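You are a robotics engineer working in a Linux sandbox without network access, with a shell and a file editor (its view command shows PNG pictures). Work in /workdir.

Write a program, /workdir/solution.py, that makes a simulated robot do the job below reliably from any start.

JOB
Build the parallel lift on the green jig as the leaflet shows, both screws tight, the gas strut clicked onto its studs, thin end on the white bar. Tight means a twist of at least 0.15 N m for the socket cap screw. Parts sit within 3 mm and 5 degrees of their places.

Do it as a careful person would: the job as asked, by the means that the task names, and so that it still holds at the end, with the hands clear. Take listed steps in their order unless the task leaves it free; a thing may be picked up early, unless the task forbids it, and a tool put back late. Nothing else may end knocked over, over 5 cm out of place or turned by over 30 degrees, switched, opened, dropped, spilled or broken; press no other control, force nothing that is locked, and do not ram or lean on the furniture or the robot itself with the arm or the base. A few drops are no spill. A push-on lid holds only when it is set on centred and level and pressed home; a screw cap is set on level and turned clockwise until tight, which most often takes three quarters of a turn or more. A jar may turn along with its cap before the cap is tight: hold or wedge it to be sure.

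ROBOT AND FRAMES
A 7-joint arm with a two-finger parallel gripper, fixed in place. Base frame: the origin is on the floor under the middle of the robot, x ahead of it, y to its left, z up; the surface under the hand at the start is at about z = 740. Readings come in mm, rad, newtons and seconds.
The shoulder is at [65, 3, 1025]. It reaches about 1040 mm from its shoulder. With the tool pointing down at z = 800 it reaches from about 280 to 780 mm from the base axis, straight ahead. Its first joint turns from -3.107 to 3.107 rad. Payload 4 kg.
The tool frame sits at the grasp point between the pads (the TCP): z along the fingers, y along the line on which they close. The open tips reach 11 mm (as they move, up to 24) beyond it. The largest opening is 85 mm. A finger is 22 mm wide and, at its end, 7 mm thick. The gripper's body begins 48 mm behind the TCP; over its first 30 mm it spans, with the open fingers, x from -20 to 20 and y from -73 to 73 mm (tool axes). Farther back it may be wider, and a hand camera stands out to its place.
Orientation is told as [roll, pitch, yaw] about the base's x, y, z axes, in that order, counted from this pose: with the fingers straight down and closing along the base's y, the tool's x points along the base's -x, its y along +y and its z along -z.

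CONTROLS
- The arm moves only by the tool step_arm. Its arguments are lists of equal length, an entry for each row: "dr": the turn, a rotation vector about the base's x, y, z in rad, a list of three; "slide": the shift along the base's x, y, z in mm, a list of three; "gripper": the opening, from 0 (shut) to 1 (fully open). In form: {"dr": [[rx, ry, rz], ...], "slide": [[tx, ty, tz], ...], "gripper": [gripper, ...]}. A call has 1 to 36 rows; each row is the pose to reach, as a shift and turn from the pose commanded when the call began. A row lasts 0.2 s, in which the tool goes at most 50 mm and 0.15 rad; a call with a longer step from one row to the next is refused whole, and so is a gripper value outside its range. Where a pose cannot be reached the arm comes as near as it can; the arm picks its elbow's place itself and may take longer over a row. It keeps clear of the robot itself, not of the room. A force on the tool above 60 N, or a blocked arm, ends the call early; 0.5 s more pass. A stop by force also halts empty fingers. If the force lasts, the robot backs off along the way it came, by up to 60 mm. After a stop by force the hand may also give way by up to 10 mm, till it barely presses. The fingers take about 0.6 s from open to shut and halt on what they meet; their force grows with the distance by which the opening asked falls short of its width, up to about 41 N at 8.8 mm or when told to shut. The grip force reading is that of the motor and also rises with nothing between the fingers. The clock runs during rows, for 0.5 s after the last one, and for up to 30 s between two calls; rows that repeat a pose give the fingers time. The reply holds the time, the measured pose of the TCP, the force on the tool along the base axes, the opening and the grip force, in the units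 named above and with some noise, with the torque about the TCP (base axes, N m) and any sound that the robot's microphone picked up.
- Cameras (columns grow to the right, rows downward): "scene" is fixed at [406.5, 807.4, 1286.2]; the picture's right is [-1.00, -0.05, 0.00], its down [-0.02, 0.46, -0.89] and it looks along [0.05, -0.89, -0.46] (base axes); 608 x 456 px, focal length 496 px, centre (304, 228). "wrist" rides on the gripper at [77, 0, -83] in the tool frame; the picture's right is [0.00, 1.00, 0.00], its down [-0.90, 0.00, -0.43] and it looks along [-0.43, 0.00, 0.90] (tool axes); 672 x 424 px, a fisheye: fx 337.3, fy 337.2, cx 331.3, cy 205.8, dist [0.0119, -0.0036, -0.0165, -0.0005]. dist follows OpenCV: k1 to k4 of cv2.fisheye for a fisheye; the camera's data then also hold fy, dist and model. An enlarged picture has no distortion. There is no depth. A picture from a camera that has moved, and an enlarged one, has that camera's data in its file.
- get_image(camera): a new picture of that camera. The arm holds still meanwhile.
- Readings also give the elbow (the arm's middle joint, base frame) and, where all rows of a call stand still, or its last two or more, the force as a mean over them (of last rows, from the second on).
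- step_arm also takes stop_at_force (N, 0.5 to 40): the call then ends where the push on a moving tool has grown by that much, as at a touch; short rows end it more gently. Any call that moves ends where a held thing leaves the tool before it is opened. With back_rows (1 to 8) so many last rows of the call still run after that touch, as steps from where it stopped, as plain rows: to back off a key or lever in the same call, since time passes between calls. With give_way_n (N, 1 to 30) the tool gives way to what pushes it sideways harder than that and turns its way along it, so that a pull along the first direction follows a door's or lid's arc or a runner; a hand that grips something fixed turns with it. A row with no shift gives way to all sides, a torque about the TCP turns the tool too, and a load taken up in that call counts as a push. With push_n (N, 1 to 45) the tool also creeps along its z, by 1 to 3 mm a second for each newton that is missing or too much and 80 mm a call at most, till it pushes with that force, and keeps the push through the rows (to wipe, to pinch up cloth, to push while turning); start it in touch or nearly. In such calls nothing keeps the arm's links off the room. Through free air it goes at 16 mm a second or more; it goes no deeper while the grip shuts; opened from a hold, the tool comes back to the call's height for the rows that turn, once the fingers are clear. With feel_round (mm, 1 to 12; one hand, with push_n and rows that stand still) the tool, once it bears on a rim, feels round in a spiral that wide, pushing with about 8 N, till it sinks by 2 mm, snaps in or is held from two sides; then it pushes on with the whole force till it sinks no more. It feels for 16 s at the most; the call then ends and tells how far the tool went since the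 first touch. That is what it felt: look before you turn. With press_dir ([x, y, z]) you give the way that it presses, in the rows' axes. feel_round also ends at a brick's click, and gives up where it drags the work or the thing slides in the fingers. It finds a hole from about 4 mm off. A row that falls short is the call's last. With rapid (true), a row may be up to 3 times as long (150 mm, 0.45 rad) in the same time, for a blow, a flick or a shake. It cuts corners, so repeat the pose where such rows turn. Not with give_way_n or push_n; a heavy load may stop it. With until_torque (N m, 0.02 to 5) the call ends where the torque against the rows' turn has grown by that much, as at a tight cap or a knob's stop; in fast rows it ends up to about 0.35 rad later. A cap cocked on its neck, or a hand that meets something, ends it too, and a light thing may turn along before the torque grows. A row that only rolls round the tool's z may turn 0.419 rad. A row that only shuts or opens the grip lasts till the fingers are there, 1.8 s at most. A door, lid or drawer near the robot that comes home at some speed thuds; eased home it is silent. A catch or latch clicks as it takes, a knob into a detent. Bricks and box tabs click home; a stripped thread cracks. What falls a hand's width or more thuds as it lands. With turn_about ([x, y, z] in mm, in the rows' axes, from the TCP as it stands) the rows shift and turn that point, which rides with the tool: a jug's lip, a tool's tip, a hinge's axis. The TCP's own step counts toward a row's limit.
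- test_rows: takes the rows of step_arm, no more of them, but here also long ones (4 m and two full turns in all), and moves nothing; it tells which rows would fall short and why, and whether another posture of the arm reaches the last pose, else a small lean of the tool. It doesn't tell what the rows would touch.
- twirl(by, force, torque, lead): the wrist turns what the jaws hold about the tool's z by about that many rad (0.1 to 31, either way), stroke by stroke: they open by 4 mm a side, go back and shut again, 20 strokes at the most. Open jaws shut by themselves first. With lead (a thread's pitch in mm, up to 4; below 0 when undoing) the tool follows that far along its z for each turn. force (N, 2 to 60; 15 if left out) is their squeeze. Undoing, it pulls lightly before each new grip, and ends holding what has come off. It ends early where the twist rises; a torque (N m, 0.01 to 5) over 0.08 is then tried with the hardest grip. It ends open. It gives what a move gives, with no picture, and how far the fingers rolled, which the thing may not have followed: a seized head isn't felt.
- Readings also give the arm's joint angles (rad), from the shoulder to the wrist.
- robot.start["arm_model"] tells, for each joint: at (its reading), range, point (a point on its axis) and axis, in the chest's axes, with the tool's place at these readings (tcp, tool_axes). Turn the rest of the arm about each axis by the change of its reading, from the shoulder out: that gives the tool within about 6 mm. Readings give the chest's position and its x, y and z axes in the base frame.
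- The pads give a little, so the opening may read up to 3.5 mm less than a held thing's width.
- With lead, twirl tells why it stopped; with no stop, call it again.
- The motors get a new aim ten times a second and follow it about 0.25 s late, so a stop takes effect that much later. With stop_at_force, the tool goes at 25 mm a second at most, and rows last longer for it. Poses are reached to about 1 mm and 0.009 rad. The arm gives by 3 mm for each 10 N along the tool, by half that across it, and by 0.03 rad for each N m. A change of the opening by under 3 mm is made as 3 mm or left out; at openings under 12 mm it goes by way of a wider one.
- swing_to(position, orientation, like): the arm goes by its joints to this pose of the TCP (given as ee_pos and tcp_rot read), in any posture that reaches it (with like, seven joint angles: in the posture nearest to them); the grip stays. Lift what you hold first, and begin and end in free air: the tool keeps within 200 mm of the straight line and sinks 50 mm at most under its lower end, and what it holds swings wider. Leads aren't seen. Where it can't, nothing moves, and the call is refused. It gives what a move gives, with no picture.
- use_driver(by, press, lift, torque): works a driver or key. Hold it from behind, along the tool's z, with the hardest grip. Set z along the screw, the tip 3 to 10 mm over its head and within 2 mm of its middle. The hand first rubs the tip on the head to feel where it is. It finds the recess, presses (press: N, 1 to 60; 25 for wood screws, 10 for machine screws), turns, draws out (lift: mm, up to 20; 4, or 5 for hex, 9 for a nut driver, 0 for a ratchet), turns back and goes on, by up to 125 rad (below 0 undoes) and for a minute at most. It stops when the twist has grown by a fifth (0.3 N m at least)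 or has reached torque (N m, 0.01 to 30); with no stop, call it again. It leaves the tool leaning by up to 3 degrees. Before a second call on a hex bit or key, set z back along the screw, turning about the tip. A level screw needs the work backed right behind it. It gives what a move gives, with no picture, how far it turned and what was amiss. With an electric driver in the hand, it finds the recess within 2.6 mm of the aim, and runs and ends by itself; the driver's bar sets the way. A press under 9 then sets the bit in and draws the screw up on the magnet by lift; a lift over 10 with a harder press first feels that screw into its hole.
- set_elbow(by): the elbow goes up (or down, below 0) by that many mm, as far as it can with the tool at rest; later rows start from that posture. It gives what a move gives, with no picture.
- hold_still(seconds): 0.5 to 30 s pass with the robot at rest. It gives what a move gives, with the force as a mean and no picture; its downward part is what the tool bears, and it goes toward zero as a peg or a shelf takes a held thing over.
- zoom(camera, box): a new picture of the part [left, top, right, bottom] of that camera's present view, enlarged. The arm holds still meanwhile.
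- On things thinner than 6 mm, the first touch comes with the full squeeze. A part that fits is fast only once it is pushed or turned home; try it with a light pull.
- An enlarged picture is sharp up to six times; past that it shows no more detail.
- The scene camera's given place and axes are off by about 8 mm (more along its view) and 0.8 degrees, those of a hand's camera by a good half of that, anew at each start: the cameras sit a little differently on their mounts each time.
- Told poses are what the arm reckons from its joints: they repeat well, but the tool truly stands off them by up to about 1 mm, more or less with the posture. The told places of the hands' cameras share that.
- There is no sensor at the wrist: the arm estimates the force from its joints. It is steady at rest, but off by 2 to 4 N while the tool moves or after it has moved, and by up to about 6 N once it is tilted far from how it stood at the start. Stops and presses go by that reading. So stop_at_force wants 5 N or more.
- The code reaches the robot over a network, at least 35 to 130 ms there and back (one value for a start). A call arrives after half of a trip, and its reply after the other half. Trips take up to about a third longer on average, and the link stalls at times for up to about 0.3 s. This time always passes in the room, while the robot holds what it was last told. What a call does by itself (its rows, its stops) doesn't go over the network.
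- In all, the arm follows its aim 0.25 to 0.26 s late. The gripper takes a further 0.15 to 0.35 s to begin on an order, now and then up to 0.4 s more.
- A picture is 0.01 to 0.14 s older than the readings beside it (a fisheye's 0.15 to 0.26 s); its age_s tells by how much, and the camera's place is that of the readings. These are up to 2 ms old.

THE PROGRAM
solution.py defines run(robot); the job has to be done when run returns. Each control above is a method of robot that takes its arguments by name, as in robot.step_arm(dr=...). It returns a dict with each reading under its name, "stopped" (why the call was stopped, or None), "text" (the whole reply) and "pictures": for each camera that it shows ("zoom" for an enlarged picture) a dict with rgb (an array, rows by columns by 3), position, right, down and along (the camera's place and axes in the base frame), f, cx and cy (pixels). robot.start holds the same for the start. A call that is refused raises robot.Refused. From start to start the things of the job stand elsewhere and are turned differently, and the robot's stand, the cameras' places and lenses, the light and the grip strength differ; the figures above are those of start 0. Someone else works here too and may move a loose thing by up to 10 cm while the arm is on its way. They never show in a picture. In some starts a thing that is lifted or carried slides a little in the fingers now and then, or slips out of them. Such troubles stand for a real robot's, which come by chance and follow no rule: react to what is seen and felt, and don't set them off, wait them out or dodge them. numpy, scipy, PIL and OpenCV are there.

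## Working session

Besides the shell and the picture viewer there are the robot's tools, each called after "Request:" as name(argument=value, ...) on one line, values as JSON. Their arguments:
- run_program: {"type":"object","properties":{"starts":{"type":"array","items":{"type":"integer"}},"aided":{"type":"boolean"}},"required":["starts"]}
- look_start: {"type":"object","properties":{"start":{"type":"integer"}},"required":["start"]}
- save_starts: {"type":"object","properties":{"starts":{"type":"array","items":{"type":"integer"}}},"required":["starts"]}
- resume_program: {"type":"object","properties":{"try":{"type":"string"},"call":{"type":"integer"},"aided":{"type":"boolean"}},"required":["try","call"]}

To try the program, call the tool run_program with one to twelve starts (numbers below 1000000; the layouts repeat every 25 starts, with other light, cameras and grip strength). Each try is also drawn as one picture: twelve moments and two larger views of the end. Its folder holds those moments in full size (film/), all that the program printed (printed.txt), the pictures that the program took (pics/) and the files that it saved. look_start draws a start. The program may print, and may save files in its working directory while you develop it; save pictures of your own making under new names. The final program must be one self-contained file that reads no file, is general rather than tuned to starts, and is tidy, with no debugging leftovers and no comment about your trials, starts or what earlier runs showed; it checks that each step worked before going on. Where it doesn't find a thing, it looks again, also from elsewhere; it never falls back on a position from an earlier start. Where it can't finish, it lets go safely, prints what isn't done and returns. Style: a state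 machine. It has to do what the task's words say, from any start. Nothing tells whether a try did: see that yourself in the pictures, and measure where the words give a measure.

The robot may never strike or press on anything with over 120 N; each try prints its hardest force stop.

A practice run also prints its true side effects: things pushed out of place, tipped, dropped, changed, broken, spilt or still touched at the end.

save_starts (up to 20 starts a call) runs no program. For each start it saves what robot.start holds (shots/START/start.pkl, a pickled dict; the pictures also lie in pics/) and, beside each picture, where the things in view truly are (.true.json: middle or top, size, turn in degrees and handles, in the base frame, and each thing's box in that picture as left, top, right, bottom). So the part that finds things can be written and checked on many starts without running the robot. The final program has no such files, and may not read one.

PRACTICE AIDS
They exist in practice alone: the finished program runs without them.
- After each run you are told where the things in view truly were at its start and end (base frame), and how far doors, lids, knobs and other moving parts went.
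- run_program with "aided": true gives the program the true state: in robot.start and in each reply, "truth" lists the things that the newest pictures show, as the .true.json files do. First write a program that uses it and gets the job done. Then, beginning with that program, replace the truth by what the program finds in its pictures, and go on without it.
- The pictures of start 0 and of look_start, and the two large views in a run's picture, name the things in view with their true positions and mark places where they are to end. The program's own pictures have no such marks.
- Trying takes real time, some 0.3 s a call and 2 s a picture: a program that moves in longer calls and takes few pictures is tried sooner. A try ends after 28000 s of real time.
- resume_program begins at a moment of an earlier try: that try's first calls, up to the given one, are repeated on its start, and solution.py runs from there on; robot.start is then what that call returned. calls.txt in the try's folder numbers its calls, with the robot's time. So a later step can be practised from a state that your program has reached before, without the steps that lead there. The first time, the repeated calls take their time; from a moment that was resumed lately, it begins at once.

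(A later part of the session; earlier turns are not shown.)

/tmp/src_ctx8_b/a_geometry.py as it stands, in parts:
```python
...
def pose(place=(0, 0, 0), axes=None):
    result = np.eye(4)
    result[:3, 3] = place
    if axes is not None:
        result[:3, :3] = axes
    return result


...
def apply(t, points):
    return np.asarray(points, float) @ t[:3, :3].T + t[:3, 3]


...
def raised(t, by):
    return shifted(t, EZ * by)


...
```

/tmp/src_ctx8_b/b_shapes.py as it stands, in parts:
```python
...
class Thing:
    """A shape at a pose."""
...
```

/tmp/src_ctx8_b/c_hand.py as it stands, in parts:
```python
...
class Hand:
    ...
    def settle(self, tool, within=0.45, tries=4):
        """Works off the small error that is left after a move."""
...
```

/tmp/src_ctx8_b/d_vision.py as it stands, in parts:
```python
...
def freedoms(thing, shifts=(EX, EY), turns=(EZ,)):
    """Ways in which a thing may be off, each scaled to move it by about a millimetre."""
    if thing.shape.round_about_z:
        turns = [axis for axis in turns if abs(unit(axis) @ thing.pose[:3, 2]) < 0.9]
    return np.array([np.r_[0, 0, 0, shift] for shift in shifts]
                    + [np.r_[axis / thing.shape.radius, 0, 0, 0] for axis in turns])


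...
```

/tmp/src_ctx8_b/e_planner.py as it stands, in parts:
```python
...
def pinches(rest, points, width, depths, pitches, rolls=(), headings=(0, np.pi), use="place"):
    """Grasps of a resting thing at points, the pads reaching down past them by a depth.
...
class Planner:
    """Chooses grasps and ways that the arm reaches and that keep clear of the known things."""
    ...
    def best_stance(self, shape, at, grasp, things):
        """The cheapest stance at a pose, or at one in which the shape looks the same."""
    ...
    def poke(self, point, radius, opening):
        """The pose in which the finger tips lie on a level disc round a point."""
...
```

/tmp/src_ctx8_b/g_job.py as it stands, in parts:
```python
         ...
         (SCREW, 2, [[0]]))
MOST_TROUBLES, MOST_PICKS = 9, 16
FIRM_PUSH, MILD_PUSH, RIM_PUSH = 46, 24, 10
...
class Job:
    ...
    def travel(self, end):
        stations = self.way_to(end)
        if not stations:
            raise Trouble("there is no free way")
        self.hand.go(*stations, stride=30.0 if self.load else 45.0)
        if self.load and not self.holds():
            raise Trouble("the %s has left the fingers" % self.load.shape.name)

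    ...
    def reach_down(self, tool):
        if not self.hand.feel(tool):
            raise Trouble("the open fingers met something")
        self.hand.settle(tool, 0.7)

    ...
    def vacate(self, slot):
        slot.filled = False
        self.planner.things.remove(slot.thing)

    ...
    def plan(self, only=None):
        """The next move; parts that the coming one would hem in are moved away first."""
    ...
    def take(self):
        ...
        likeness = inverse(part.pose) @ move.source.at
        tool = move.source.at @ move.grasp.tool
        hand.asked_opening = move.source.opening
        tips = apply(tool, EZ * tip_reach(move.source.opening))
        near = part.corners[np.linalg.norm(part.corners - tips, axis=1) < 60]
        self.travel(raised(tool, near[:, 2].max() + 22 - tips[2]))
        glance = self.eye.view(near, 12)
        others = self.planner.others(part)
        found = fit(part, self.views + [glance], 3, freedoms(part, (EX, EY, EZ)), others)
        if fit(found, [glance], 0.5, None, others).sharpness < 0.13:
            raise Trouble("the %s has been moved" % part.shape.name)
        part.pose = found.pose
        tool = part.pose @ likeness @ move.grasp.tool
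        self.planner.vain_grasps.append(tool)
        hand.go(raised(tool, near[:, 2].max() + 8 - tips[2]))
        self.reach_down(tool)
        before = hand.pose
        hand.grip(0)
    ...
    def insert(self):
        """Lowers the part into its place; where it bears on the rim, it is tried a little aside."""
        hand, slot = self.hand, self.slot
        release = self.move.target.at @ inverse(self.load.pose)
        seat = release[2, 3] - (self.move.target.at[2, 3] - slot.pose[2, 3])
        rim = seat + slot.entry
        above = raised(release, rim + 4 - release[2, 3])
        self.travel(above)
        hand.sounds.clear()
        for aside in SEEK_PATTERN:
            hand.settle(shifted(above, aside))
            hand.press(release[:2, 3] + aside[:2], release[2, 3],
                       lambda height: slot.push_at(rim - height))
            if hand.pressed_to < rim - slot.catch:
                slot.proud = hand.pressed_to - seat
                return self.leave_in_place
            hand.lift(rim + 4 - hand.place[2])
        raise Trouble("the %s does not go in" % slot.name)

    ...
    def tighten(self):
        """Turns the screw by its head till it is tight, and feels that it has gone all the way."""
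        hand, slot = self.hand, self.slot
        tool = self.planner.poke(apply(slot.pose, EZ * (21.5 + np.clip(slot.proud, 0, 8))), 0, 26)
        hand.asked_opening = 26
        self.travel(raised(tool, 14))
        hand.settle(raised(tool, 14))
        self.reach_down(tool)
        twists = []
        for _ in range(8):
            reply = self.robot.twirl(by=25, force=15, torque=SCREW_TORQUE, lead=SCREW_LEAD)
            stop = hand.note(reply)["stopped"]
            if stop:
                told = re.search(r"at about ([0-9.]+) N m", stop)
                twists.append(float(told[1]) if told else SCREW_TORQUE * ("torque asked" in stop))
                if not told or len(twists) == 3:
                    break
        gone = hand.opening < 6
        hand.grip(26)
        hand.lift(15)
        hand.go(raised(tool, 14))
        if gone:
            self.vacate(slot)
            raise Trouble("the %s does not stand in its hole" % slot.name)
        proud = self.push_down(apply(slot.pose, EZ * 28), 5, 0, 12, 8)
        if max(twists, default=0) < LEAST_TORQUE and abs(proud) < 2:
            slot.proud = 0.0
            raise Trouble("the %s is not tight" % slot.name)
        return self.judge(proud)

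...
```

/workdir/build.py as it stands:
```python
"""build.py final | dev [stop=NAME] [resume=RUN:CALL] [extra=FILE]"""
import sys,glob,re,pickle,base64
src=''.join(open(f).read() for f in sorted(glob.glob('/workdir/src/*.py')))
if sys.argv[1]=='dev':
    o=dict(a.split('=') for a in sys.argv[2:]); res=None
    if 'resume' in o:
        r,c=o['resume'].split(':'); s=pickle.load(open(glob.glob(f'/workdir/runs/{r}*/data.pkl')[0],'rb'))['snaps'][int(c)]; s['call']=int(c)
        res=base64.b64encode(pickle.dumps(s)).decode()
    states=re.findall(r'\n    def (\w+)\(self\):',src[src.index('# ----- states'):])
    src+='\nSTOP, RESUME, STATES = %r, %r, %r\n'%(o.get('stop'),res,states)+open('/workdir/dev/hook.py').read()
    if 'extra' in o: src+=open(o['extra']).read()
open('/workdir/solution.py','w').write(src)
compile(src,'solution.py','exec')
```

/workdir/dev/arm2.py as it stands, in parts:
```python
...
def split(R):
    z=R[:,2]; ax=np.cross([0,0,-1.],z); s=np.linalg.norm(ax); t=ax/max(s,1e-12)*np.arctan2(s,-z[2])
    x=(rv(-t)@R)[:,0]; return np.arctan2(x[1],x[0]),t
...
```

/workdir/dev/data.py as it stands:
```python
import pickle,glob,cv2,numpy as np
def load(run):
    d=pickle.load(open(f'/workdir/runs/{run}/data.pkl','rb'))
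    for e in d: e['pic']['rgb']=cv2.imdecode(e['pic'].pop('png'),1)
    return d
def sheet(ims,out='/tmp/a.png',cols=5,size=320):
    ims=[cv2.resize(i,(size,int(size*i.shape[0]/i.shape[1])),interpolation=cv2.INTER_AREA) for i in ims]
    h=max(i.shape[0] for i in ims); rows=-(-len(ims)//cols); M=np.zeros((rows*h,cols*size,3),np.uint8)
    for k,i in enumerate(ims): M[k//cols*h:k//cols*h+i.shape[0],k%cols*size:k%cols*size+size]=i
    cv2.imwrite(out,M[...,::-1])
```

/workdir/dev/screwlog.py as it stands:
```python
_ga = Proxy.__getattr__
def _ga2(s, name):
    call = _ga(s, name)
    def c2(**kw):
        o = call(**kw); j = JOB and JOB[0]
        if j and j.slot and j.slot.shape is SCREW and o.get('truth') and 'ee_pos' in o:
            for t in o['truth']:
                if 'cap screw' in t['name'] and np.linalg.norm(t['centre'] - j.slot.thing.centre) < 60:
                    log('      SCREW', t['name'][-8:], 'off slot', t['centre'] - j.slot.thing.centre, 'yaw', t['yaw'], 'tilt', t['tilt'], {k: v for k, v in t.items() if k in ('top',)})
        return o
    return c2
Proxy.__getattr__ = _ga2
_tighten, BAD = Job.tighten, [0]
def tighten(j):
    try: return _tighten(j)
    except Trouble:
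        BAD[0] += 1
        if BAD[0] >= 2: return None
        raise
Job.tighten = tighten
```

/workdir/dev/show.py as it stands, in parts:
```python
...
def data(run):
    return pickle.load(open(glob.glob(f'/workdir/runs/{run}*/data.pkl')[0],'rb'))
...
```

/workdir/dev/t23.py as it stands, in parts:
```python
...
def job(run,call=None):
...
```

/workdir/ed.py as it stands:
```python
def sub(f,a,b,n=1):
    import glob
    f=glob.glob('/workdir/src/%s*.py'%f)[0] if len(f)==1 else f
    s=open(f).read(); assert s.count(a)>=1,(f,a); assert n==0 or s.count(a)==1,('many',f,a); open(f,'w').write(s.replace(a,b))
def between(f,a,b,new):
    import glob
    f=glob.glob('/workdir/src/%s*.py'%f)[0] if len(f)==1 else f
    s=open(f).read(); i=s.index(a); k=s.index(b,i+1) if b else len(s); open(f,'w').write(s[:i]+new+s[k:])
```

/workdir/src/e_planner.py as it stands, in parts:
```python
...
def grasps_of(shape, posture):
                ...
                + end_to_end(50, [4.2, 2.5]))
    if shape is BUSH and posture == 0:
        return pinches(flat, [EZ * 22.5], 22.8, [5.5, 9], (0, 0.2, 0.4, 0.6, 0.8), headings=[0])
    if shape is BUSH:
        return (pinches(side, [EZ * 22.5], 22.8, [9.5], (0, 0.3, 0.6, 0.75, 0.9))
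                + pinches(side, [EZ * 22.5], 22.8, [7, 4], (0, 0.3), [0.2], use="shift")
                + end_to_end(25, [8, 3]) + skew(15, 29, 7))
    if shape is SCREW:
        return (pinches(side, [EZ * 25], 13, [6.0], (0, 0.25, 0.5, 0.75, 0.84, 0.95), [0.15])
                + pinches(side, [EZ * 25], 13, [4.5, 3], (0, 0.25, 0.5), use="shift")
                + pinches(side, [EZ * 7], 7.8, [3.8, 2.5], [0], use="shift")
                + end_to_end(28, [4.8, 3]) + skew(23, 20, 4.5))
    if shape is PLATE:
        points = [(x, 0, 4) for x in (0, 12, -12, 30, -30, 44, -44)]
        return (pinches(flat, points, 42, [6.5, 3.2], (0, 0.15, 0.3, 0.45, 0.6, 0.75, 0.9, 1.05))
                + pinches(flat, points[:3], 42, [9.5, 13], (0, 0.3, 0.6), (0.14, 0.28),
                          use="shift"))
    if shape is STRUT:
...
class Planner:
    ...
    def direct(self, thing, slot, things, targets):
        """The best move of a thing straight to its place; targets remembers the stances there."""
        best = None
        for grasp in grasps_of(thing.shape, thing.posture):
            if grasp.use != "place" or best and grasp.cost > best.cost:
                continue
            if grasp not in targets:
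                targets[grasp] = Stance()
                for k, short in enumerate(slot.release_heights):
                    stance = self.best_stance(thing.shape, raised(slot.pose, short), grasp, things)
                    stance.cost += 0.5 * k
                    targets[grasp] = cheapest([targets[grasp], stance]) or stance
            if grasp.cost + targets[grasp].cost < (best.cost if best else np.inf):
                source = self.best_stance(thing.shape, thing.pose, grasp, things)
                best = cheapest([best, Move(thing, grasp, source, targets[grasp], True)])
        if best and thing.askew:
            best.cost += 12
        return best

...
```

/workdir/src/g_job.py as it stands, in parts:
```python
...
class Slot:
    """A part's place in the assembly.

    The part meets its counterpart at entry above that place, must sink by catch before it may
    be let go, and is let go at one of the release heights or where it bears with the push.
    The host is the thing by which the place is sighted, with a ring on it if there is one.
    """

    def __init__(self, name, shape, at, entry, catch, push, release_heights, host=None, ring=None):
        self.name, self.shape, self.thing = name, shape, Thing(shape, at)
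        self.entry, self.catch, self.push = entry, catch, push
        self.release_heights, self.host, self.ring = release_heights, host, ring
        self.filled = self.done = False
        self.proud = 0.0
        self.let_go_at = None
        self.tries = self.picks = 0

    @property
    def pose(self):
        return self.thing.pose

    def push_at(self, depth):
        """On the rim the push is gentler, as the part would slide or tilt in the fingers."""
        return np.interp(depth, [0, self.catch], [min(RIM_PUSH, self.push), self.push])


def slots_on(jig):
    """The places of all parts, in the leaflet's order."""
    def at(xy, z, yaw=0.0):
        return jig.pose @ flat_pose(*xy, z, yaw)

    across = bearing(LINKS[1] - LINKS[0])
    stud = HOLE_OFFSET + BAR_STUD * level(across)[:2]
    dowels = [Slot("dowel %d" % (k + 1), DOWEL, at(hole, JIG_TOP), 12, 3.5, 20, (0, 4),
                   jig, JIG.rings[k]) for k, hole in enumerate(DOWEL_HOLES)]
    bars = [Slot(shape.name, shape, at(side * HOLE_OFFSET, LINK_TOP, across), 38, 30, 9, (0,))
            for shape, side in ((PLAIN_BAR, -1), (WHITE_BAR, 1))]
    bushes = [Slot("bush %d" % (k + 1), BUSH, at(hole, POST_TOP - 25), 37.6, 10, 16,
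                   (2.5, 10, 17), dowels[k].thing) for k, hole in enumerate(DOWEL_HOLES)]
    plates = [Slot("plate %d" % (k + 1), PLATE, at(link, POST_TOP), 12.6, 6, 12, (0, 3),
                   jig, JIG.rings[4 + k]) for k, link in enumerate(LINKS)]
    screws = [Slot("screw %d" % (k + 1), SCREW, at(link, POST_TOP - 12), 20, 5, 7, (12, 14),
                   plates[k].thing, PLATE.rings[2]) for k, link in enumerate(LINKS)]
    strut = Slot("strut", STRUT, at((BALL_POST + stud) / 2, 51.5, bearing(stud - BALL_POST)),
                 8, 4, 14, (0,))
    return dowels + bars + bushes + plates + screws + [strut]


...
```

```bash
cd /workdir; cp -r src /tmp/src_ctx9_a; python - <<'E'
from ed import *
sub('e','''        return (pinches(side, [EZ * 25], 13, [6.0], (0, 0.25, 0.5, 0.75, 0.84, 0.95), [0.15])
''','''        return (pinches(side, [EZ * 28.5], 13, [6.7], (0, 0.13), [0.15])
                + pinches(side, [EZ * 26.5], 13, [6.4], (0.9, 0.98, 1.06), [0.15])
                + pinches(side, [EZ * 25], 13, [6.0], (0.25, 0.5, 0.75), [0.15])
''')
sub('e','''                for k, short in enumerate(slot.release_heights):
                    stance = self.best_stance(thing.shape, raised(slot.pose, short), grasp, things)
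                    stance.cost += 0.5 * k
''','''                for short, cost in slot.releases.items():
                    stance = self.best_stance(thing.shape, raised(slot.pose, short), grasp, things)
                    stance.cost += cost
''')
sub('g','''    be let go, and is let go at one of the release heights or where it bears with the push.
''','''    be let go, and is let go where it bears with the push or at one of the release heights, each
    of which has a cost.
''')
sub('g','push, release_heights, host=None','push, releases, host=None')
sub('g','self.release_heights, self.host, self.ring = release_heights, host, ring','self.releases, self.host, self.ring = releases, host, ring')
sub('g','12, 3.5, 20, (0, 4),','12, 3.5, 20, {0: 0, 4: 0.5},')
sub('g','38, 30, 9, (0,))','38, 30, 9, {0: 0})')
sub('g','(2.5, 10, 17), dowels[k].thing) for k, hole in enumerate(DOWEL_HOLES)]','{2.5: 0, 10: 0.5, 17: 1}, dowels[k].thing)\n              for k, hole in enumerate(DOWEL_HOLES)]')
sub('g','12.6, 6, 12, (0, 3),','12.6, 6, 12, {0: 0, 3: 0.5},')
sub('g','''20, 5, 7, (12, 14),
                   plates[k].thing, PLATE.rings[2]) for k, link in enumerate(LINKS)]''','''20, 5, 7,
                   {5.5: 0, 7: 1.5, 12: 12, 14: 13}, plates[k].thing, PLATE.rings[2])
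              for k, link in enumerate(LINKS)]''')
sub('g','8, 4, 14, (0,))','8, 4, 14, {0: 0})')
E
cat dev/lib.py dev/show.py | head -30
cat > dev/t44.py <<'E'
from t23 import *
import time,glob
runs=sys.argv[1:]
for r in runs:
    D=data(r)
    for c,s in sorted(D['snaps'].items()):
        nd=[k for k,x in enumerate(s['slots']) if not x['done']]
        if not nd or nd[0] not in (12,13) or s['slots'][nd[0]]['filled'] or s['slots'][nd[0]].get('picks',0): continue
        j,_=job(r,c); t=time.time(); out=[]
        for _ in range(2):
            m=j.plan()
            if not m: out.append('NONE'); break
            T=m.source.at@m.grasp.tool; U=m.target.at@m.grasp.tool
            lean=lambda T: np.arccos(-T[2,2])*np.sign(T[2,0] or 1)
            out.append('%s %.1f+%.1f+%.1f p %.2f l %.2f h %.1f'%('final' if m.final else m.grasp.use,m.grasp.cost,m.source.cost,m.target.cost,lean(T),lean(U),m.target.at[2,3]-j.slot.pose[2,3]))
            if m.final: break
            m.thing.pose=m.target.at
        print(r,j.slot.name,j.slot.pose[:2,3].round(),' | '.join(out),'%.0fs'%(time.time()-t),flush=True)
E
cd dev; timeout 550 python t44.py 045_start20 045_start21 045_start22 043_start64 043_start81 043_start83 043_start85 037_start25 037_start34 037_start38
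```

```text
import glob,sys,time
sys.path.insert(0,'/workdir/dev')
from data import *
exec(''.join(open(f).read() for f in sorted(glob.glob('/workdir/src/*.py'))))
np.set_printoptions(precision=2,suppress=True,linewidth=200)
RUNS=['019_start13']+['020_start%d'%i for i in (0,1,2,4,8,14)]
def views_of(d,corr=np.eye(4)):
    T=table_colour([e['pic'] for e in d if e['tag']=='survey'])
    for e in d: e['view']=View(e['pic'],e['pose'],e['opening'],T,corr); e['view'].rgb=e['pic']['rgb']
    return T
def draw(view,things,others=(),crop=None,up=1):
    im=np.clip(view.rgb*1.2,0,255).astype(np.uint8); o=np.zeros(2)
    if crop is not None:
        uv=view.project(crop.corners); c=(uv.max(0)+uv.min(0))/2; h=np.ptp(uv,axis=0).max()*.6+6; o=c-h; up=400/(2*h)
        im=cv2.warpAffine(im,np.array([[up,0,-o[0]*up],[0,up,-o[1]*up]]),(400,400),flags=cv2.INTER_CUBIC)
    for t in things:
        for p in (Outline(t,view,others).uv-o)*up: cv2.circle(im,(int(p[0]*16),int(p[1]*16)),10,(255,0,255),-1,cv2.LINE_AA,4)
    return im
"""show.py RUN pic pic ...: pictures with the last fit that used each drawn in"""
from lib import *
SH={s.name: s for s in (JIG, DOWEL, BUSH, SCREW, PLAIN_BAR, WHITE_BAR, PLATE, STRUT, DOWEL_BOARD, PLATE_REST, KEY_BOARD, KEY, LEAFLET)}
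def data(run):
    return pickle.load(open(glob.glob(f'/workdir/runs/{run}*/data.pkl')[0],'rb'))
def view(D,k):
    e=D['pics'][k]; p=dict(e['pic']); p['rgb']=cv2.imdecode(p['png'],1)
    v=View(p,e['pose'],e['opening'],D['colour'],D['corr']); v.rgb=p['rgb']; return v
if __name__=='__main__':
    D=data(sys.argv[1]); ims=[]
    for k in map(int,sys.argv[2:]):
        v=view(D,k); F={f[0]:f for f in D['fits'] if k in f[3] and f[0] in SH}
045_start20 screw 1 [534. 224.] final 1.7+1.7+1.7 p 1.07 l -0.36 h 5.5 11s
045_start21 screw 1 [583.  74.] place 0.0+0.0+5.3 p 0.00 l 0.00 h -30.1 | final 1.7+1.2+1.8 p 1.07 l -0.36 h 5.5 28s
045_start21 screw 2 [ 507. -175.] place 0.0+0.0+5.3 p 0.00 l 0.00 h -30.1 | final 1.7+1.2+1.8 p 1.07 l -0.36 h 5.5 14s
045_start22 screw 1 [582.  75.] place 0.0+0.2+4.9 p -0.00 l -0.00 h -30.1 | final 1.7+1.2+1.7 p 1.07 l -0.36 h 5.5 29s
045_start22 screw 2 [ 507. -173.] shift 1.0+0.3+5.5 p 0.00 l 0.00 h -30.1 | final 1.3+1.7+2.1 p 1.06 l -0.36 h 5.5 15s
043_start64 screw 1 [734.  75.] place 0.0+0.2+6.3 p 0.00 l 0.00 h -30.1 | final 1.7+1.8+2.0 p 1.07 l -0.36 h 5.5 22s
043_start64 screw 2 [ 658. -174.] place 0.2+0.2+6.6 p 0.13 l 0.13 h -30.1 | final 1.7+2.1+1.9 p 1.07 l -0.36 h 5.5 12s
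043_start81 screw 1 [684. -25.] place 0.0+0.2+5.7 p 0.00 l 0.00 h -30.1 | final 1.7+1.7+1.9 p 1.07 l -0.36 h 5.5 24s
043_start81 screw 2 [ 608. -274.] shift 1.0+0.1+5.7 p 0.00 l 0.00 h -30.1 | final 1.7+1.7+1.9 p 1.07 l -0.36 h 5.5 12s
043_start83 screw 1 [734.  24.] place 0.0+0.1+6.0 p -0.00 l -0.00 h -30.1 | final 1.7+1.8+2.0 p 1.07 l -0.36 h 5.5 21s
043_start83 screw 2 [ 658. -225.] place 0.3+0.7+6.7 p 0.25 l 0.25 h -30.1 | final 1.7+1.8+1.9 p 1.07 l -0.36 h 5.5 11s
043_start85 screw 1 [632.  73.] place 0.0+0.2+5.3 p 0.00 l 0.00 h -30.1 | final 1.7+1.2+1.8 p 1.07 l -0.36 h 5.5 27s
043_start85 screw 2 [ 556. -175.] place 0.0+0.2+5.2 p 0.00 l 0.00 h -30.1 | final 1.7+1.2+1.7 p 1.07 l -0.36 h 5.5 14s
037_start25 screw 1 [633. -76.] place 0.0+0.0+5.5 p 0.00 l 0.00 h -30.1 | final 1.7+1.6+1.8 p 1.07 l -0.36 h 5.5 27s
037_start25 screw 2 [ 558. -325.] place 0.0+0.2+5.7 p 0.00 l 0.00 h -30.1 | final 1.7+1.6+1.8 p 1.07 l -0.36 h 5.5 14s
037_start34 screw 1 [633. 123.] place 0.0+0.2+5.5 p 0.00 l 0.00 h -30.1 | final 1.7+1.5+1.8 p 1.07 l -0.36 h 5.5 27s
037_start34 screw 2 [ 557. -125.] place 0.0+0.1+5.6 p -0.00 l -0.00 h -30.1 | final 1.3+1.2+2.1 p 1.06 l -0.36 h 5.5 14s
037_start38 screw 1 [533. 225.] place 0.0+0.1+5.2 p 0.00 l 0.00 h -30.1 | final 1.7+1.3+1.8 p 1.07 l -0.36 h 5.5 27s
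037_start38 screw 2 [457. -24.] shift 1.5+0.8+5.7 p -0.20 l -0.20 h -30.1 | final 1.7+1.3+1.7 p 1.07 l -0.36 h 5.5 12s
```

```bash
cd /workdir; python - <<'E'
from ed import *
sub('g','''        found = fit(part, self.views + [glance], 3, freedoms(part, (EX, EY, EZ)), others)
''','''        on_table = not part.askew and abs(part.rest_height - self.planner.floor) < 0.5
        ways = freedoms(part, (EX, EY) if on_table else (EX, EY, EZ))
        found = fit(part, self.views + [glance], 3, ways, others)
''')
sub('g','''            if hand.pressed_to < rim - slot.catch:
''','''            if hand.pressed_to < max(rim - slot.catch, release[2, 3] + 1):
''')
sub('g','20, 5, 7,\n','20, 10, 7,\n')
sub('g','MOST_TROUBLES, MOST_PICKS = 9, 16','MOST_TROUBLES, MOST_PICKS = 9, 24')
between('g','''        tool = self.planner.poke(apply(slot.pose, EZ * (21.5''','''        twists = []''','''        head = apply(slot.pose, EZ * (21.5 + np.clip(slot.proud, 0, 8)))
        tool = self.planner.poke(head, 0, 26)
        hand.asked_opening = 40
        self.travel(raised(tool, 14))
        hand.settle(raised(tool, 14))
        try:
            self.reach_down(tool)
        except Trouble:
            self.vacate(slot)
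            raise
''')
E
grep -n "def tighten" -A36 src/g_job.py; cat ed.py; python - <<'E'
import pickle
for r in ('045_start20','045_start21','045_start22'):
    D=pickle.load(open(f'/workdir/runs/{r}/data.pkl','rb')); print(r,[(c,sum(x['done'] for x in s['slots'])) for c,s in D['snaps'].items()][-9:])
E
```

```text
621:    def tighten(self):
622-        """Turns the screw by its head till it is tight, and feels that it has gone all the way."""
623-        hand, slot = self.hand, self.slot
624-        head = apply(slot.pose, EZ * (21.5 + np.clip(slot.proud, 0, 8)))
625-        tool = self.planner.poke(head, 0, 26)
626-        hand.asked_opening = 40
627-        self.travel(raised(tool, 14))
628-        hand.settle(raised(tool, 14))
629-        try:
630-            self.reach_down(tool)
631-        except Trouble:
632-            self.vacate(slot)
633-            raise
634-        twists = []
635-        for _ in range(8):
636-            reply = self.robot.twirl(by=25, force=15, torque=SCREW_TORQUE, lead=SCREW_LEAD)
637-            stop = hand.note(reply)["stopped"]
638-            if stop:
639-                told = re.search(r"at about ([0-9.]+) N m", stop)
640-                twists.append(float(told[1]) if told else SCREW_TORQUE * ("torque asked" in stop))
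641-                if not told or len(twists) == 3:
642-                    break
643-        gone = hand.opening < 6
644-        hand.grip(26)
645-        hand.lift(15)
646-        hand.go(raised(tool, 14))
647-        if gone:
648-            self.vacate(slot)
649-            raise Trouble("the %s does not stand in its hole" % slot.name)
650-        proud = self.push_down(apply(slot.pose, EZ * 28), 5, 0, 12, 8)
651-        if max(twists, default=0) < LEAST_TORQUE and abs(proud) < 2:
652-            slot.proud = 0.0
653-            raise Trouble("the %s is not tight" % slot.name)
654-        return self.judge(proud)
655-
656-    def click_on(self):
657-        slot = self.slot
def sub(f,a,b,n=1):
    import glob
    f=glob.glob('/workdir/src/%s*.py'%f)[0] if len(f)==1 else f
    s=open(f).read(); assert s.count(a)>=1,(f,a); assert n==0 or s.count(a)==1,('many',f,a); open(f,'w').write(s.replace(a,b))
def between(f,a,b,new):
    import glob
    f=glob.glob('/workdir/src/%s*.py'%f)[0] if len(f)==1 else f
    s=open(f).read(); i=s.index(a); k=s.index(b,i+1) if b else len(s); open(f,'w').write(s[:i]+new+s[k:])
045_start20 [(562, 10), (597, 10), (606, 11), (634, 11), (642, 12), (667, 12), (697, 12), (719, 12), (748, 12)]
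045_start21 [(632, 10), (641, 11), (674, 11), (684, 12), (753, 12), (773, 13), (791, 13), (824, 13), (845, 14)]
045_start22 [(595, 10), (604, 11), (633, 11), (642, 12), (662, 12), (682, 13), (700, 13), (724, 13), (743, 14)]
```

```bash
cd /workdir; cat > dev/screwloop.py <<'E'
exec(open('/workdir/dev/screwlog.py').read()) if False else None
LOOPS = {}
_direct, _tight = Planner.direct, Job.tighten
def direct(s, thing, slot, things, targets):
    if thing.shape is SCREW and thing.upright: return None
    return _direct(s, thing, slot, things, targets)
Planner.direct = direct
def tighten(j):
    n = LOOPS[j.slot.name] = LOOPS.get(j.slot.name, 0) + 1
    if n >= NLOOP: return _tight(j)
    slot = j.slot
    j.vacate(slot); slot.picks = j.troubles = 0
    j.planner.things = j.planner.things + [Thing(SCREW, raised(slot.pose, 7.5))]
    LAST[0] = j.planner.things[-1]
    return j.choose
Job.tighten = tighten
LAST, _plan = [None], Job.plan
def plan(j, only=None):
    if only is None and LAST[0] in j.planner.things: only = LAST[0]
    return _plan(j, only)
Job.plan = plan
E
sed -i 1d dev/screwloop.py; (echo "NLOOP = 4"; sed -n '1,12p' dev/screwlog.py; cat dev/screwloop.py) > /tmp/extra.py; sed -n 10,15p /tmp/extra.py; python build.py dev "stop=screw 2" resume=045_start21:684 extra=/tmp/extra.py
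```

```text
                    log('      SCREW', t['name'][-8:], 'off slot', t['centre'] - j.slot.thing.centre, 'yaw', t['yaw'], 'tilt', t['tilt'], {k: v for k, v in t.items() if k in ('top',)})
        return o
    return c2
Proxy.__getattr__ = _ga2
LOOPS = {}
_direct, _tight = Planner.direct, Job.tighten
```

Request:
resume_program(try="045_start21", call=684, aided=true)

```text
start 21: the program ran to its end; ended at 3696 s after 1294 calls; force stops 0; side effects: none; picture: runs/051_start21/film.png
truly, at the start (base frame, mm): ground pivot dowel middle [386.0, 393.0, 769.0], turned -93.0 degrees; flanged bush middle [434.0, 152.0, 753.0], turned 91.0 degrees; ground pivot dowel middle [384.0, 343.0, 769.0], turned -93.0 degrees; flanged bush middle [504.0, 174.0, 753.0], turned 58.0 degrees; ground pivot dowel middle [381.0, 293.0, 769.0], turned -93.0 degrees; flanged bush middle [344.0, 305.0, 753.0], turned -4.0 degrees; ground pivot dowel middle [379.0, 243.0, 769.0], turned -93.0 degrees; flanged bush middle [309.0, 218.0, 753.0], turned -39.0 degrees; plain lift bar middle [352.0, -63.0, 750.0], turned -89.0 degrees; studded lift bar middle [626.0, 319.0, 760.0], turned -110.0 degrees; lift side plate middle [483.0, -389.0, 760.0], turned 4.0 degrees; lift side plate middle [555.0, -384.0, 760.0], turned 4.0 degrees; socket cap screw middle [640.0, -285.0, 745.0], turned 91.0 degrees; socket cap screw middle [405.0, -234.0, 745.0], turned -114.0 degrees; short gas strut middle [727.0, -414.0, 749.0], turned -50.0 degrees; pin and bush board middle [411.0, 317.0, 747.0], turned -93.0 degrees
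truly, at the end (base frame, mm): ground pivot dowel middle [552.0, -174.0, 773.0], turned -160.0 degrees; ground pivot dowel middle [462.0, -175.0, 773.0], turned -160.0 degrees; plain lift bar middle [500.0, -50.0, 770.0], turned 73.0 degrees; studded lift bar middle [590.0, -50.0, 780.0], turned -107.0 degrees; lift side plate middle [583.0, 74.0, 790.0], turned 90.0 degrees; lift side plate middle [507.0, -175.0, 790.0], turned 90.0 degrees; socket cap screw middle [583.0, 74.0, 788.0], turned 85.0 degrees; socket cap screw middle [507.0, -174.0, 795.0], turned -145.0 degrees; short gas strut middle [727.0, -414.0, 749.0], turned -50.0 degrees; side plate rest middle [519.0, -386.0, 748.0], turned -86.0 degrees; screw and key board middle [394.0, -382.0, 751.0], turned -96.0 degrees; t-handle hex key middle [389.0, -431.0, 795.0], turned -96.0 degrees; lift leaflet middle [843.0, -53.0, 873.0], turned -87.0 degrees
insert: the screw 1 does not go in
insert: the screw 1 does not go in
insert: the screw 1 does not go in
insert: the screw 1 does not go in
insert: the screw 2 does not go in
take: the screw has been moved
lay_down: the arm did not get where it was sent (stopped in row 3: the held thing left the tool; the commanded pose is now the measured one)
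lay_down: the arm did not get where it was sent (stopped in row 3: the held thing left the tool; the commanded pose is now the measured one)
lay_down: the arm did not get where it was sent (stopped in row 3: the held thing left the tool; the commanded pose is now the measured one)
take: the fingers did not get the screw
lay_down: the arm did not get where it was sent (stopped in row 2: the held thing left the tool; the commanded pose is now the measured one)
lay_down: the arm did not get where it was sent (stopped in row 3: the held thing left the tool; the commanded pose is now the measured one)
lay_down: the arm did not get where it was sent (stopped in row 3: the held thing left the tool; the commanded pose is now the measured one)
lay_down: the arm did not get where it was sent (stopped in row 3: the held thing left the tool; the commanded pose is now the measured one)
lay_down: the arm did not get where it was sent (stopped in row 3: the held thing left the tool; the commanded pose is now the measured one)
take: the fingers did not get the screw
lay_down: the arm did not get where it was sent (stopped in row 3: the held thing left the tool; the commanded pose is now the measured one)
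take: the screw has been moved
take: the screw has been moved
lay_down: the arm did not get where it was sent (stopped in row 3: the held thing left the tool; the commanded pose is now the measured one)
lay_down: the arm did not get where it was sent (stopped in row 3: the held thing left the tool; the commanded pose is now the measured one)
lay_down: the arm did not get where it was sent (stopped in row 3: the held thing left the tool; the commanded pose is now the measured one)
Not done: screw 2, strut
```

```bash
cd /workdir; cat > dev/cl.sh <<'E'
#!/bin/bash
# cl.sh RUN fromline toline : compact log
sed -n $2,$3p runs/$1/log.txt | grep -v "TEXT" | awk '/#/{if(index($0,"pos"))printf "\n%s %s", $1,substr($0,index($0,"pos")+4,52)} /SCREW/{printf " S%s", substr($0,index($0,"off slot")+8,22) " t" $(NF-1)} /^==|^!!|SLIDE|fit r|move /{printf "\n%s",substr($0,1,170)} /HELD/{printf " H%s t%s/%s", substr($0,index($0,"in tool")+7,20),$(NF-3),$NF}' | tr -s ' '; echo
E
chmod +x dev/cl.sh; grep -n "^==\|^!!" runs/051_start21/log.txt | grep -v "choose\|inspect\|survey\|find_parts" | cut -c1-60 | head -70 | paste - - 
```

```text
10:== take screw 1 after call 686	20:== lay_down screw 1 after call 692
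39:== leave_on_table screw 1 after call 701	54:== take screw 1 after call 707
64:== aim screw 1 after call 713	72:== insert screw 1 after call 716
314:!! insert Trouble('the screw 1 does not go in')	315:== recover screw 1 after call 796
397:== take screw 1 after call 824	412:== lay_down screw 1 after call 830
437:== leave_on_table screw 1 after call 842	451:== take screw 1 after call 847
461:== aim screw 1 after call 853	469:== insert screw 1 after call 856
707:!! insert Trouble('the screw 1 does not go in')	708:== recover screw 1 after call 935
715:== aim screw 1 after call 937	723:== insert screw 1 after call 940
979:!! insert Trouble('the screw 1 does not go in')	980:== recover screw 1 after call 1025
984:== put_away screw 1 after call 1026	985:== lay_down screw 1 after call 1026
1002:== leave_on_table screw 1 after call 1034	1027:== take screw 1 after call 1043
1037:== aim screw 1 after call 1049	1045:== insert screw 1 after call 1052
1088:== leave_in_place screw 1 after call 1066	1119:== take screw 1 after call 1075
1134:== lay_down screw 1 after call 1081	1155:== leave_on_table screw 1 after call 1091
1169:== take screw 1 after call 1096	1179:== aim screw 1 after call 1102
1187:== insert screw 1 after call 1105	1341:== leave_in_place screw 1 after call 1156
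1370:== take screw 1 after call 1164	1385:== lay_down screw 1 after call 1170
1406:== leave_on_table screw 1 after call 1180	1420:== take screw 1 after call 1185
1431:== aim screw 1 after call 1192	1439:== insert screw 1 after call 1195
1674:!! insert Trouble('the screw 1 does not go in')	1675:== recover screw 1 after call 1273
1679:== aim screw 1 after call 1274	1687:== insert screw 1 after call 1277
1721:== leave_in_place screw 1 after call 1288	1729:== tighten screw 1 after call 1290
1785:== take screw 2 after call 1313	1795:== lay_down screw 2 after call 1319
1814:== leave_on_table screw 2 after call 1328	1827:== take screw 2 after call 1332
1837:== aim screw 2 after call 1338	1845:== insert screw 2 after call 1341
2099:!! insert Trouble('the screw 2 does not go in')	2100:== recover screw 2 after call 1425
2178:== take screw 2 after call 1452	2184:!! take Trouble('the screw has been moved')
2185:== recover screw 2 after call 1454	2265:== take screw 2 after call 1481
2280:== lay_down screw 2 after call 1487	2285:!! lay_down Trouble('the arm did not get where it was s
2286:== recover screw 2 after call 1488	2362:== take screw 2 after call 1514
2377:== lay_down screw 2 after call 1520	2382:!! lay_down Trouble('the arm did not get where it was s
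2383:== recover screw 2 after call 1521	2461:== take screw 2 after call 1547
2476:== lay_down screw 2 after call 1553	2481:!! lay_down Trouble('the arm did not get where it was s
2482:== recover screw 2 after call 1554	2560:== take screw 2 after call 1580
```

```bash
cd /workdir; dev/cl.sh 051_start21 43 135; echo ......; dev/cl.sh 051_start21 290 314
```

```text
== choose screw 1 after call 703
#704 [ 691. -182.5 789.9] F [ 0. -0.5 -1.2] w 27.5 j2 
 move screw [ 697.82 -169.67 745.2 ] final cost 1.7+1.2+1.8 open 27 27 from [656.04 -0.3 764.36 1.26 1.06 -0.15] to [543.72 0.14 822.3 0.11 -0.02 0.36]
== inspect screw 1 after call 704
#705 [ 630. -234. 856.3] F [ 0.6 -0.1 1.3] w 27.5 j2 
#706 [ 629.3 -236.3 857.6] F [ 1.6 -0.1 1. ] w 27.5 j2 
 fit r7.0 f- screw [ 697.78 -171.72 745.2 ] yaw -121.8 sc 0.80 sh 0.27 wk 0.00 share 0.52 moved [-0.03 -2.05 0. ] turn 1.8 pics [2]
 move screw [ 697.8 -171.72 745.2 ] final cost 1.7+1.2+1.8 open 27 27 from [655.78 -0.3 764.36 1.23 1.05 -0.18] to [543.72 0.14 822.3 0.11 -0.02 0.36]
== take screw 1 after call 707
#708 [ 685.9 -196.3 786.6] F [ 1.2 -1.5 1.4] w 27.5 j2 
 fit r3.0 f3 screw [ 697.97 -171.72 745.2 ] yaw -121.6 sc 0.74 sh 0.18 wk 0.00 share 1.00 moved [0.17 0. 0. ] turn 0.2 pics [2, 3]
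 fit r0.5 f- screw [ 698.1 -171.78 745.2 ] yaw -122.1 sc 0.68 sh 0.16 wk 0.00 share 1.00 moved [ 0.13 -0.06 0. ] turn 0.5 pics [3]
#710 [ 686.1 -195.9 773.3] F [1.4 0.8 0.2] w 27.5 j2 -1.
#711 [ 685.9 -196. 764.4] F [ 1.2 -0.5 0. ] w 27.5 j2 
#712 [ 686. -196.1 764.4] F [ 1.3 -0.6 0.2] w 13.1 j2 
#713 [ 685.7 -195.9 781. ] F [ 0.3 -1.5 0.9] w 13.1 j2 H [ 1.24 -1.06 2.05] t81/81
== aim screw 1 after call 713
#714 [564.4 66. 913.8] F [-0.1 -0.7 0.1] w 13.1 j2 -0. H [ 1.11 -0.19 1.93] t2/0
 fit r4.0 f2 plate [583.18 73.66 789.14] yaw -0.0 sc 0.27 sh 0.34 wk 0.00 share 0.46 moved [-0.31 -0.48 0. ] turn 0.0 pics [4]
 fit r1.8 f2 mark [583.13 73.68 792.84] yaw -0.0 sc 0.00 sh 0.56 wk 0.00 share 1.00 moved [-0.05 0.02 0. ] turn 0.0 pics [4]
 SLIDE 0.0
== insert screw 1 after call 716
#717 [597.9 77.5 840.4] F [-0.6 -0.4 0. ] w 13.1 j2 -0. H [ 0.81 -0.87 1.71] t2/0 S [-0.47 1.3 21.76] y t2
#718 [597.9 77.5 840.4] F [ 0. 0.3 -0.2] w 13.1 j2 -0. H [ 0.8 -0.73 1.71] t2/0 S [-0.47 1.3 21.76] y t2
#719 [597.6 76.1 841.4] F [ 0.1 0.1 -0.1] w 13.1 j2 -0. H [ 0.94 -0.08 1.64] t2/0 S [-0.47 -0.7 22.76] y t2
#720 [598.2 77. 840.5] F [ 0.3 -0.6 -0.8] w 13.1 j2 -0. H [ 0.35 -0.32 1.93] t3/0 S [-0.47 0.3 21.76] y t3
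#721 [598.1 77. 838.2] F [-0.4 -1.4 -1.1] w 13.1 j2 -0. H [ 0.69 -0.28 2.55] t3/0 S [-0.47 0.3 18.76] y t3
#722 [598.5 77.1 836.2] F [ 0.4 -0.9 -0.6] w 0.0 j2 -0.3 H [ 2.63 1.85 10.31] t13/0 S [-0.47 -1.7 8.76] y t13
#723 [598.6 77.1 836. ] F [ 0.1 -0.8 -0.6] w 0.0 j2 -0.3 H [ 2.47 1.82 10.16] t13/0 S [-0.47 -1.7 8.76] y t13
#724 [597.7 76.8 841. ] F [ 0.2 -0.6 -1.2] w 0.0 j2 -0.3 H [ 5.11 1.87 14.51] t13/0 S [-0.47 -1.7 8.76] y t13
#725 [597.6 76.9 838.7] F [-0.6 -0.6 0.5] w 0.0 j2 -0.3 H [ 4.37 1.94 12.33] t13/0 S [-0.47 -1.7 8.76] y t13
#726 [598.2 76.7 835.8] F [0.7 0. 1.3] w 0.0 j2 -0.35 H [2.86 1.53 9.81] ya t13/0 S [-0.47 -1.7 8.76] y t13
#727 [598.2 76.8 833.3] F [-0.1 -0.2 0.1] w 0.0 j2 -0.3 H [1.96 1.56 7.47] ya t13/0 S [-0.47 -1.7 8.76] y t13
#728 [598.2 77. 831.5] F [ 0.6 -0.6 2.7] w 0.0 j2 -0.3 H [1.28 1.71 5.8 ] ya t13/0 S [-0.47 -1.7 8.76] y t13
#729 [598.5 77.8 831.2] F [ 0.6 -0.9 6.2] w 0.0 j2 -0.3 H [0.87 1.44 5.61] ya t12/0 S [-0.47 -0.7 8.76] y t12
#730 [597.7 76.7 831.4] F [ 0.8 -0.4 0.9] w 0.0 j2 -0.3 H [1.77 1.54 5.52] ya t13/0 S [-0.47 -1.7 8.76] y t13
#731 [598.1 77.2 840.6] F [ 0.6 -2.6 -1.7] w 0.0 j2 -0.3 H [ 4.51 2.15 14.3 ] t13/0 S [-0.47 -1.7 8.76] y t13
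#732 [599.7 77. 840.5] F [-0.4 -1. -0.5] w 0.0 j2 -0.3 H [ 3.07 1.56 14.75] t13/0 S [-0.47 -1.7 8.76] y t13
#733 [599.5 77.1 838.4] F [-0.5 -1. -0.5] w 0.0 j2 -0.3 H [ 2.49 1.66 12.72] t13/0 S [-0.47 -1.7 8.76] y t13
#734 [599.5 77. 835.9] F [-0.5 0.2 -0.2] w 0.0 j2 -0.3 H [ 1.64 1.5 10.37] t13/0 S [-0.47 -1.7 8.76] y t13
#735 [599.5 77. 833.2] F [ 0.8 -0.3 -0.4] w 0.0 j2 -0.3 H [0.7 1.44 7.84] ya t13/0 S [-0.47 -1.7 8.76] y t13
#736 [599.9 77. 830.8] F [ 0.1 -0.6 0.9] w 0.0 j2 -0.3 H [-0.51 1.28 5.73] t13/0 S [-0.47 -1.7 8.76] y t13
#737 [600.3 77.1 830.5] F [ 0.1 -0.7 3.9] w 0.0 j2 -0.3 H [-1.04 1.27 5.59] t13/0
......

#789 [598.9 74.9 838.2] F [-0.5 -0.4 0.5] w 0.0 j2 -0.3 H [ 3.62 -0.4 12.18] t15/0 S [-0.47 -1.7 8.76] y t15
#790 [599. 75. 835.7] F [ 0.6 -1.3 -0.7] w 0.0 j2 -0.3 H [ 2.62 -0.38 9.89] t15/0 S [-0.47 -1.7 8.76] y t15
#791 [598.8 75.2 833. ] F [-0.4 -0.5 0.4] w 0.0 j2 -0.3 H [ 1.8 -0.2 7.3] ya t15/0 S [-0.47 -1.7 8.76] y t15
#792 [599.1 75.4 831.1] F [ 0.6 -1.3 0.1] w 0.0 j2 -0.3 H [ 0.82 -0.12 5.65] t15/0 S [-0.47 -1.7 8.76] y t15
#793 [600. 75. 830.7] F [ 0.7 -1.6 4.3] w 0.0 j2 -0.3 H [-0.09 -0.73 5.55] t15/0 S [-0.47 -1.7 8.76] y t15
#794 [599.9 75.3 830.6] F [ 0.5 -1.5 8. ] w 0.0 j2 -0.3 H [-0.1 -0.42 5.45] t15/0 S [-0.47 -1.7 8.76] y t15
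#795 [599. 75. 831.1] F [ 0.1 -0.9 -1.4] w 0.0 j2 -0.3 H [ 1. -0.48 5.58] t15/0 S [-0.47 -1.7 8.76] y t15
#796 [598.6 75.1 840.3] F [-1. 0.1 -0.6] w 0.0 j2 -0.3 H [ 4.59 -0.12 14.06] t15/0 S [-0.47 -1.7 8.76] y t15
!! insert Trouble('the screw 1 does not go in')
```

```bash
cd /workdir; python - <<'E'
import re
L=open('runs/051_start21/log.txt').read().split('\n')
for i,l in enumerate(L):
    if l.startswith('== insert'):
        mv=[x for x in L[:i] if 'move screw' in x][-1]
        k=next(k for k in range(i+1,len(L)) if L[k].startswith(('==','!!')))
        H=[x.split('in tool')[1] for x in L[i:k] if 'HELD' in x]
        W=[float(x.split(' w ')[1].split()[0]) for x in L[i:k] if ' w ' in x]
        lost=next((n for n,w in enumerate(W) if w<5),None)
        print(i,mv.split('from')[1][:50],'n',len(W),'lost',lost,H[0],'->',H[(lost or len(H))-1],L[k][:22])
E
dev/cl.sh 051_start21 1045 1092; dev/cl.sh 051_start21 2265 2286
```

```text
71  [655.78  -0.3  764.36   1.23   1.05  -0.18] to [5 n 80 lost 5  [ 0.81 -0.87  1.71] yaw 8.0 tilt 2 belief tilt 0 ->  [ 0.69 -0.28  2.55] yaw 8.0 tilt 3 belief tilt 0 !! insert Trouble('the
468  [657.28   0.48 762.14  -1.52  -1.06  -0.06] to [5 n 79 lost None  [ 1.35 -0.11  1.21] yaw -135.0 tilt 1 belief tilt 0 ->  [0.81 0.49 2.96] yaw -150.0 tilt 1 belief tilt 0 !! insert Trouble('the
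722  [657.28   0.48 762.14  -1.52  -1.06  -0.06] to [5 n 85 lost None  [ 1.33 -0.28  3.01] yaw -150.0 tilt 1 belief tilt 0 ->  [ 0.27 -0.08  4.81] yaw -150.0 tilt 5 belief tilt 0 !! insert Trouble('the
1044  [654.95   0.47 762.14  -1.43  -1.05  -0.15] to [5 n 14 lost None  [-0.54  0.52 -0.37] yaw -164.0 tilt 1 belief tilt 0 ->  [-0.6   0.21  0.43] yaw -162.0 tilt 0 belief tilt 0 == leave_in_place scre
1186  [618.42   0.35 764.36  -1.35  -1.07  -0.05] to [5 n 51 lost None  [0.8  0.96 0.87] yaw 136.0 tilt 2 belief tilt 0 ->  [-0.85 -0.19  1.09] yaw 138.0 tilt 6 belief tilt 0 == leave_in_place scre
1438  [619.1    0.35 764.36  -1.36  -1.07  -0.04] to [5 n 78 lost None  [1.09 0.42 0.55] yaw 96.0 tilt 2 belief tilt 0 ->  [0.88 0.12 1.55] yaw 99.0 tilt 1 belief tilt 0 !! insert Trouble('the
1686  [619.1    0.35 764.36  -1.36  -1.07  -0.04] to [5 n 11 lost None  [ 1.22 -0.46  0.8 ] yaw 98.0 tilt 1 belief tilt 0 ->  [0.47 0.34 2.24] yaw 99.0 tilt 0 belief tilt 0 == leave_in_place scre
1844  [648.52  -1.07 764.36   0.99   0.98  -0.42] to [4 n 84 lost 9  [ 1.23 -0.39  1.53] yaw -38.0 tilt 2 belief tilt 0 ->  [ 0.54 -0.59  3.83] yaw -71.0 tilt 0 belief tilt 0 !! insert Trouble('the

== insert screw 1 after call 1052
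#1053 [597.8 73.6 840.1] F [ 0.4 -0.7 -0.5] w 12.8 j2 -0. H [-0.54 0.52 -0.37] t1/0 S [ 0.53 -0.7 24.76] y t1
#1054 [597.1 73. 840.2] F [0.2 0. 0. ] w 12.8 j2 -0.41 H [ 0.15 0.05 -0.52] t1/0 S [ 0.53 -0.7 24.76] y t1
#1055 [598.4 72.7 840.1] F [ 1.6 -0.7 1. ] w 12.8 j2 -0. H [-0.16 -0.25 -0.51] t1/0 S [ 1.53 -0.7 24.76] y t1
#1056 [597.8 73.6 840.3] F [ 0.1 -2.1 0.5] w 12.8 j2 -0. H [-0.47 0.52 -0.18] t1/0 S [ 0.53 -0.7 24.76] y t1
#1057 [596.8 73.2 839.8] F [-0.3 -1.2 0.2] w 12.8 j2 -0. H [-0.29 0.25 0.29] t1/0 S [-0.47 -0.7 23.76] y t1
#1058 [598.3 72.7 836.7] F [-2. -0.8 0.5] w 12.8 j2 -0. H [ 0.14 -0.25 0.02] t1/0 S [ 1.53 -0.7 20.76] y t1
#1059 [598.1 73. 834.3] F [-1.2 -1.2 -0.4] w 12.8 j2 -0. H [ 0.13 0.05 -0.43] t1/0 S [ 1.53 -0.7 18.76] y t1
#1060 [598.1 72.7 831.8] F [-1.3 -0.5 -0.4] w 12.8 j2 -0. H [ 0.01 -0.25 -0.9 ] t1/0 S [ 1.53 -0.7 16.76] y t1
#1061 [597.9 72.5 830. ] F [ 0.1 -1.5 0.2] w 12.8 j2 -0. H [ 0.62 -0.45 0.15] t1/0 S [ 1.53 -0.7 13.76] y t1
#1062 [597.9 72.9 827.9] F [-0.8 -1.1 1.1] w 12.8 j2 -0. H [-0.35 0.01 0.42] t1/0 S [ 0.53 -0.7 11.76] y t1
#1063 [597.5 73.4 827.3] F [-1.8 -0.6 4. ] w 12.8 j2 -0. H [-0.13 -0.49 -0.28] t1/0 S [ 0.53 0.3 11.76] y t1
#1064 [597.2 74.1 823.8] F [-0.7 2.1 4.6] w 12.5 j2 -0. H [-0.66 0.15 0.43] t0/0 S [-0.47 0.3 7.76] y t0
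#1065 [597.2 74.1 823.8] F [-1.7 1.9 7.9] w 12.5 j2 -0. H [-0.69 0.15 0.42] t0/0 S [-0.47 0.3 7.76] y t0
#1066 [597.2 74.1 823.8] F [-2.6 2.4 1.6] w 12.5 j2 -0. H [-0.6 0.21 0.43] t0/0 S [-0.47 0.3 7.76] y t0
== leave_in_place screw 1 after call 1066
#1067 [597.6 73.2 823.4] F [ 0.1 -1. -0.1] w 27.5 j2 -0. H [-1.4 -0.87 0.17] t0/0 S [-0.47 0.3 7.76] y t0
#1068 [597.3 73.1 844. ] F [ 0.4 -1.2 -0.6] w 27.5 j2 -0.

== take screw 2 after call 1481
#1482 [ 506.7 -186.6 853.1] F [ 0.8 -1.5 0.7] w 26.9 j2 S [-0.4 0.88 7.76] y t0
 fit r3.0 f3 screw [ 507.05 -175.06 794.87] yaw 0.6 sc 0.57 sh 0.28 wk 1.39 share 0.68 moved [-0.01 0.01 0.11] turn 0.0 pics [80, 81, 82, 83]
 fit r0.5 f- screw [ 506.85 -174.31 794.87] yaw 0.6 sc 0.69 sh 0.27 wk 1.39 share 0.68 moved [-0.2 0.75 0. ] turn 0.0 pics [83]
#1484 [ 507.1 -187. 839.8] F [ 0.8 -1.1 1. ] w 26.9 j2 S [-0.4 0.88 7.76] y t0
#1485 [ 507.8 -187.1 823.1] F [-0.8 -1.7 0.6] w 26.9 j2 S [-0.4 0.88 7.76] y t0
#1486 [ 507.3 -186.9 823.2] F [-2.1 -1.6 0.4] w 13.1 j2 S [-0.4 0.88 7.76] y t0
#1487 [ 507.4 -186.7 823.5] F [ 5.6 -5.7 -30.9] w 13.1 H [-0.88 0.14 0.44] t0/3 S [-0.4 0.88 7.76] y t0
== lay_down screw 2 after call 1487
#1488 [ 513.5 -189.8 872.5] F [ 0. 0. -1.4] w 0.0 j2 - H [ 9.07 6.18 48.22] t0/4 S [-0.4 0.88 7.76] y t0
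!! lay_down Trouble('the arm did not get where it was sent (stopped in row 3: the held thing left the tool; the commanded pose is now the measured one)')
== recover screw 2 after call 1488
```

```bash
cd /workdir; python - <<'E'
import re,numpy as np
np.set_printoptions(precision=1,suppress=True)
num=lambda s:[float(x) for x in re.findall(r'-?\d+\.?\d*',s)]
L=open('runs/051_start21/log.txt').read().split('\n')
for i in (468,722,1186,1438,1686):
    k=next(k for k in range(i+1,len(L)) if L[k].startswith(('==','!!')))
    rows=[]
    for n in range(i,k):
        if '#' in L[n] and 'SCREW' in L[n+2]:
            p=num(L[n].split('pos')[1]); s=num(L[n+2].split('off slot')[1]); rows.append((p[:3],p[3:6],s[:3],s[4]))
    print(i,' | '.join('%s t%d F%.0f'%(np.array(r[2]),r[3],r[1][2]) for a,r,b in zip(rows,rows[1:],rows[2:]+[((0,0,0),(0,0,0))]) if r[1][2]>5.5 and b[1][2]<r[1][2]))
E
```

```text
468 [-0.5  0.3  7.8] t0 F10 | [-0.5  0.3  7.8] t0 F8 | [ 1.5  0.3 11.8] t1 F11 | [-2.5 -0.7 20.8] t1 F9 | [ 0.5  1.3 11.8] t1 F6 | [-1.5 -2.7 20.8] t1 F10 | [-0.5  0.3  7.8] t0 F10 | [ 0.5 -2.7 20.8] t1 F9
722 [ 0.5  0.3 11.8] t0 F7 | [-0.5  0.3  7.8] t0 F8 | [-0.5  0.3  7.8] t0 F9 | [ 2.5 -0.7 20.8] t1 F9 | [-0.5  0.3  7.8] t0 F9 | [ 1.5  1.3 12.8] t1 F8 | [-1.5 -1.7 20.8] t2 F12 | [-0.5  0.3  7.8] t0 F10 | [ 0.5 -1.7 12.8] t5 F7
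1186 [ 1.5 -0.7 12.8] t2 F10 | [ 0.5 -0.7 12.8] t2 F8 | [ 1.5 -0.7 12.8] t5 F8 | [-2.5 -0.7 20.8] t7 F10 | [1.5 1.3 8.8] t6 F10
1438 [ 1.5 -0.7 12.8] t2 F6 | [ 1.5 -0.7 12.8] t2 F7 | [ 3.5 -0.7 20.8] t2 F7 | [-0.5  0.3  7.8] t0 F10 | [ 2.5  1.3 20.8] t2 F9 | [ 0.5 -1.7 12.8] t1 F10 | [-0.5  0.3  7.8] t0 F10 | [ 1.5 -2.7 20.8] t0 F12
1686 [-0.5  0.3  7.8] t0 F10
```

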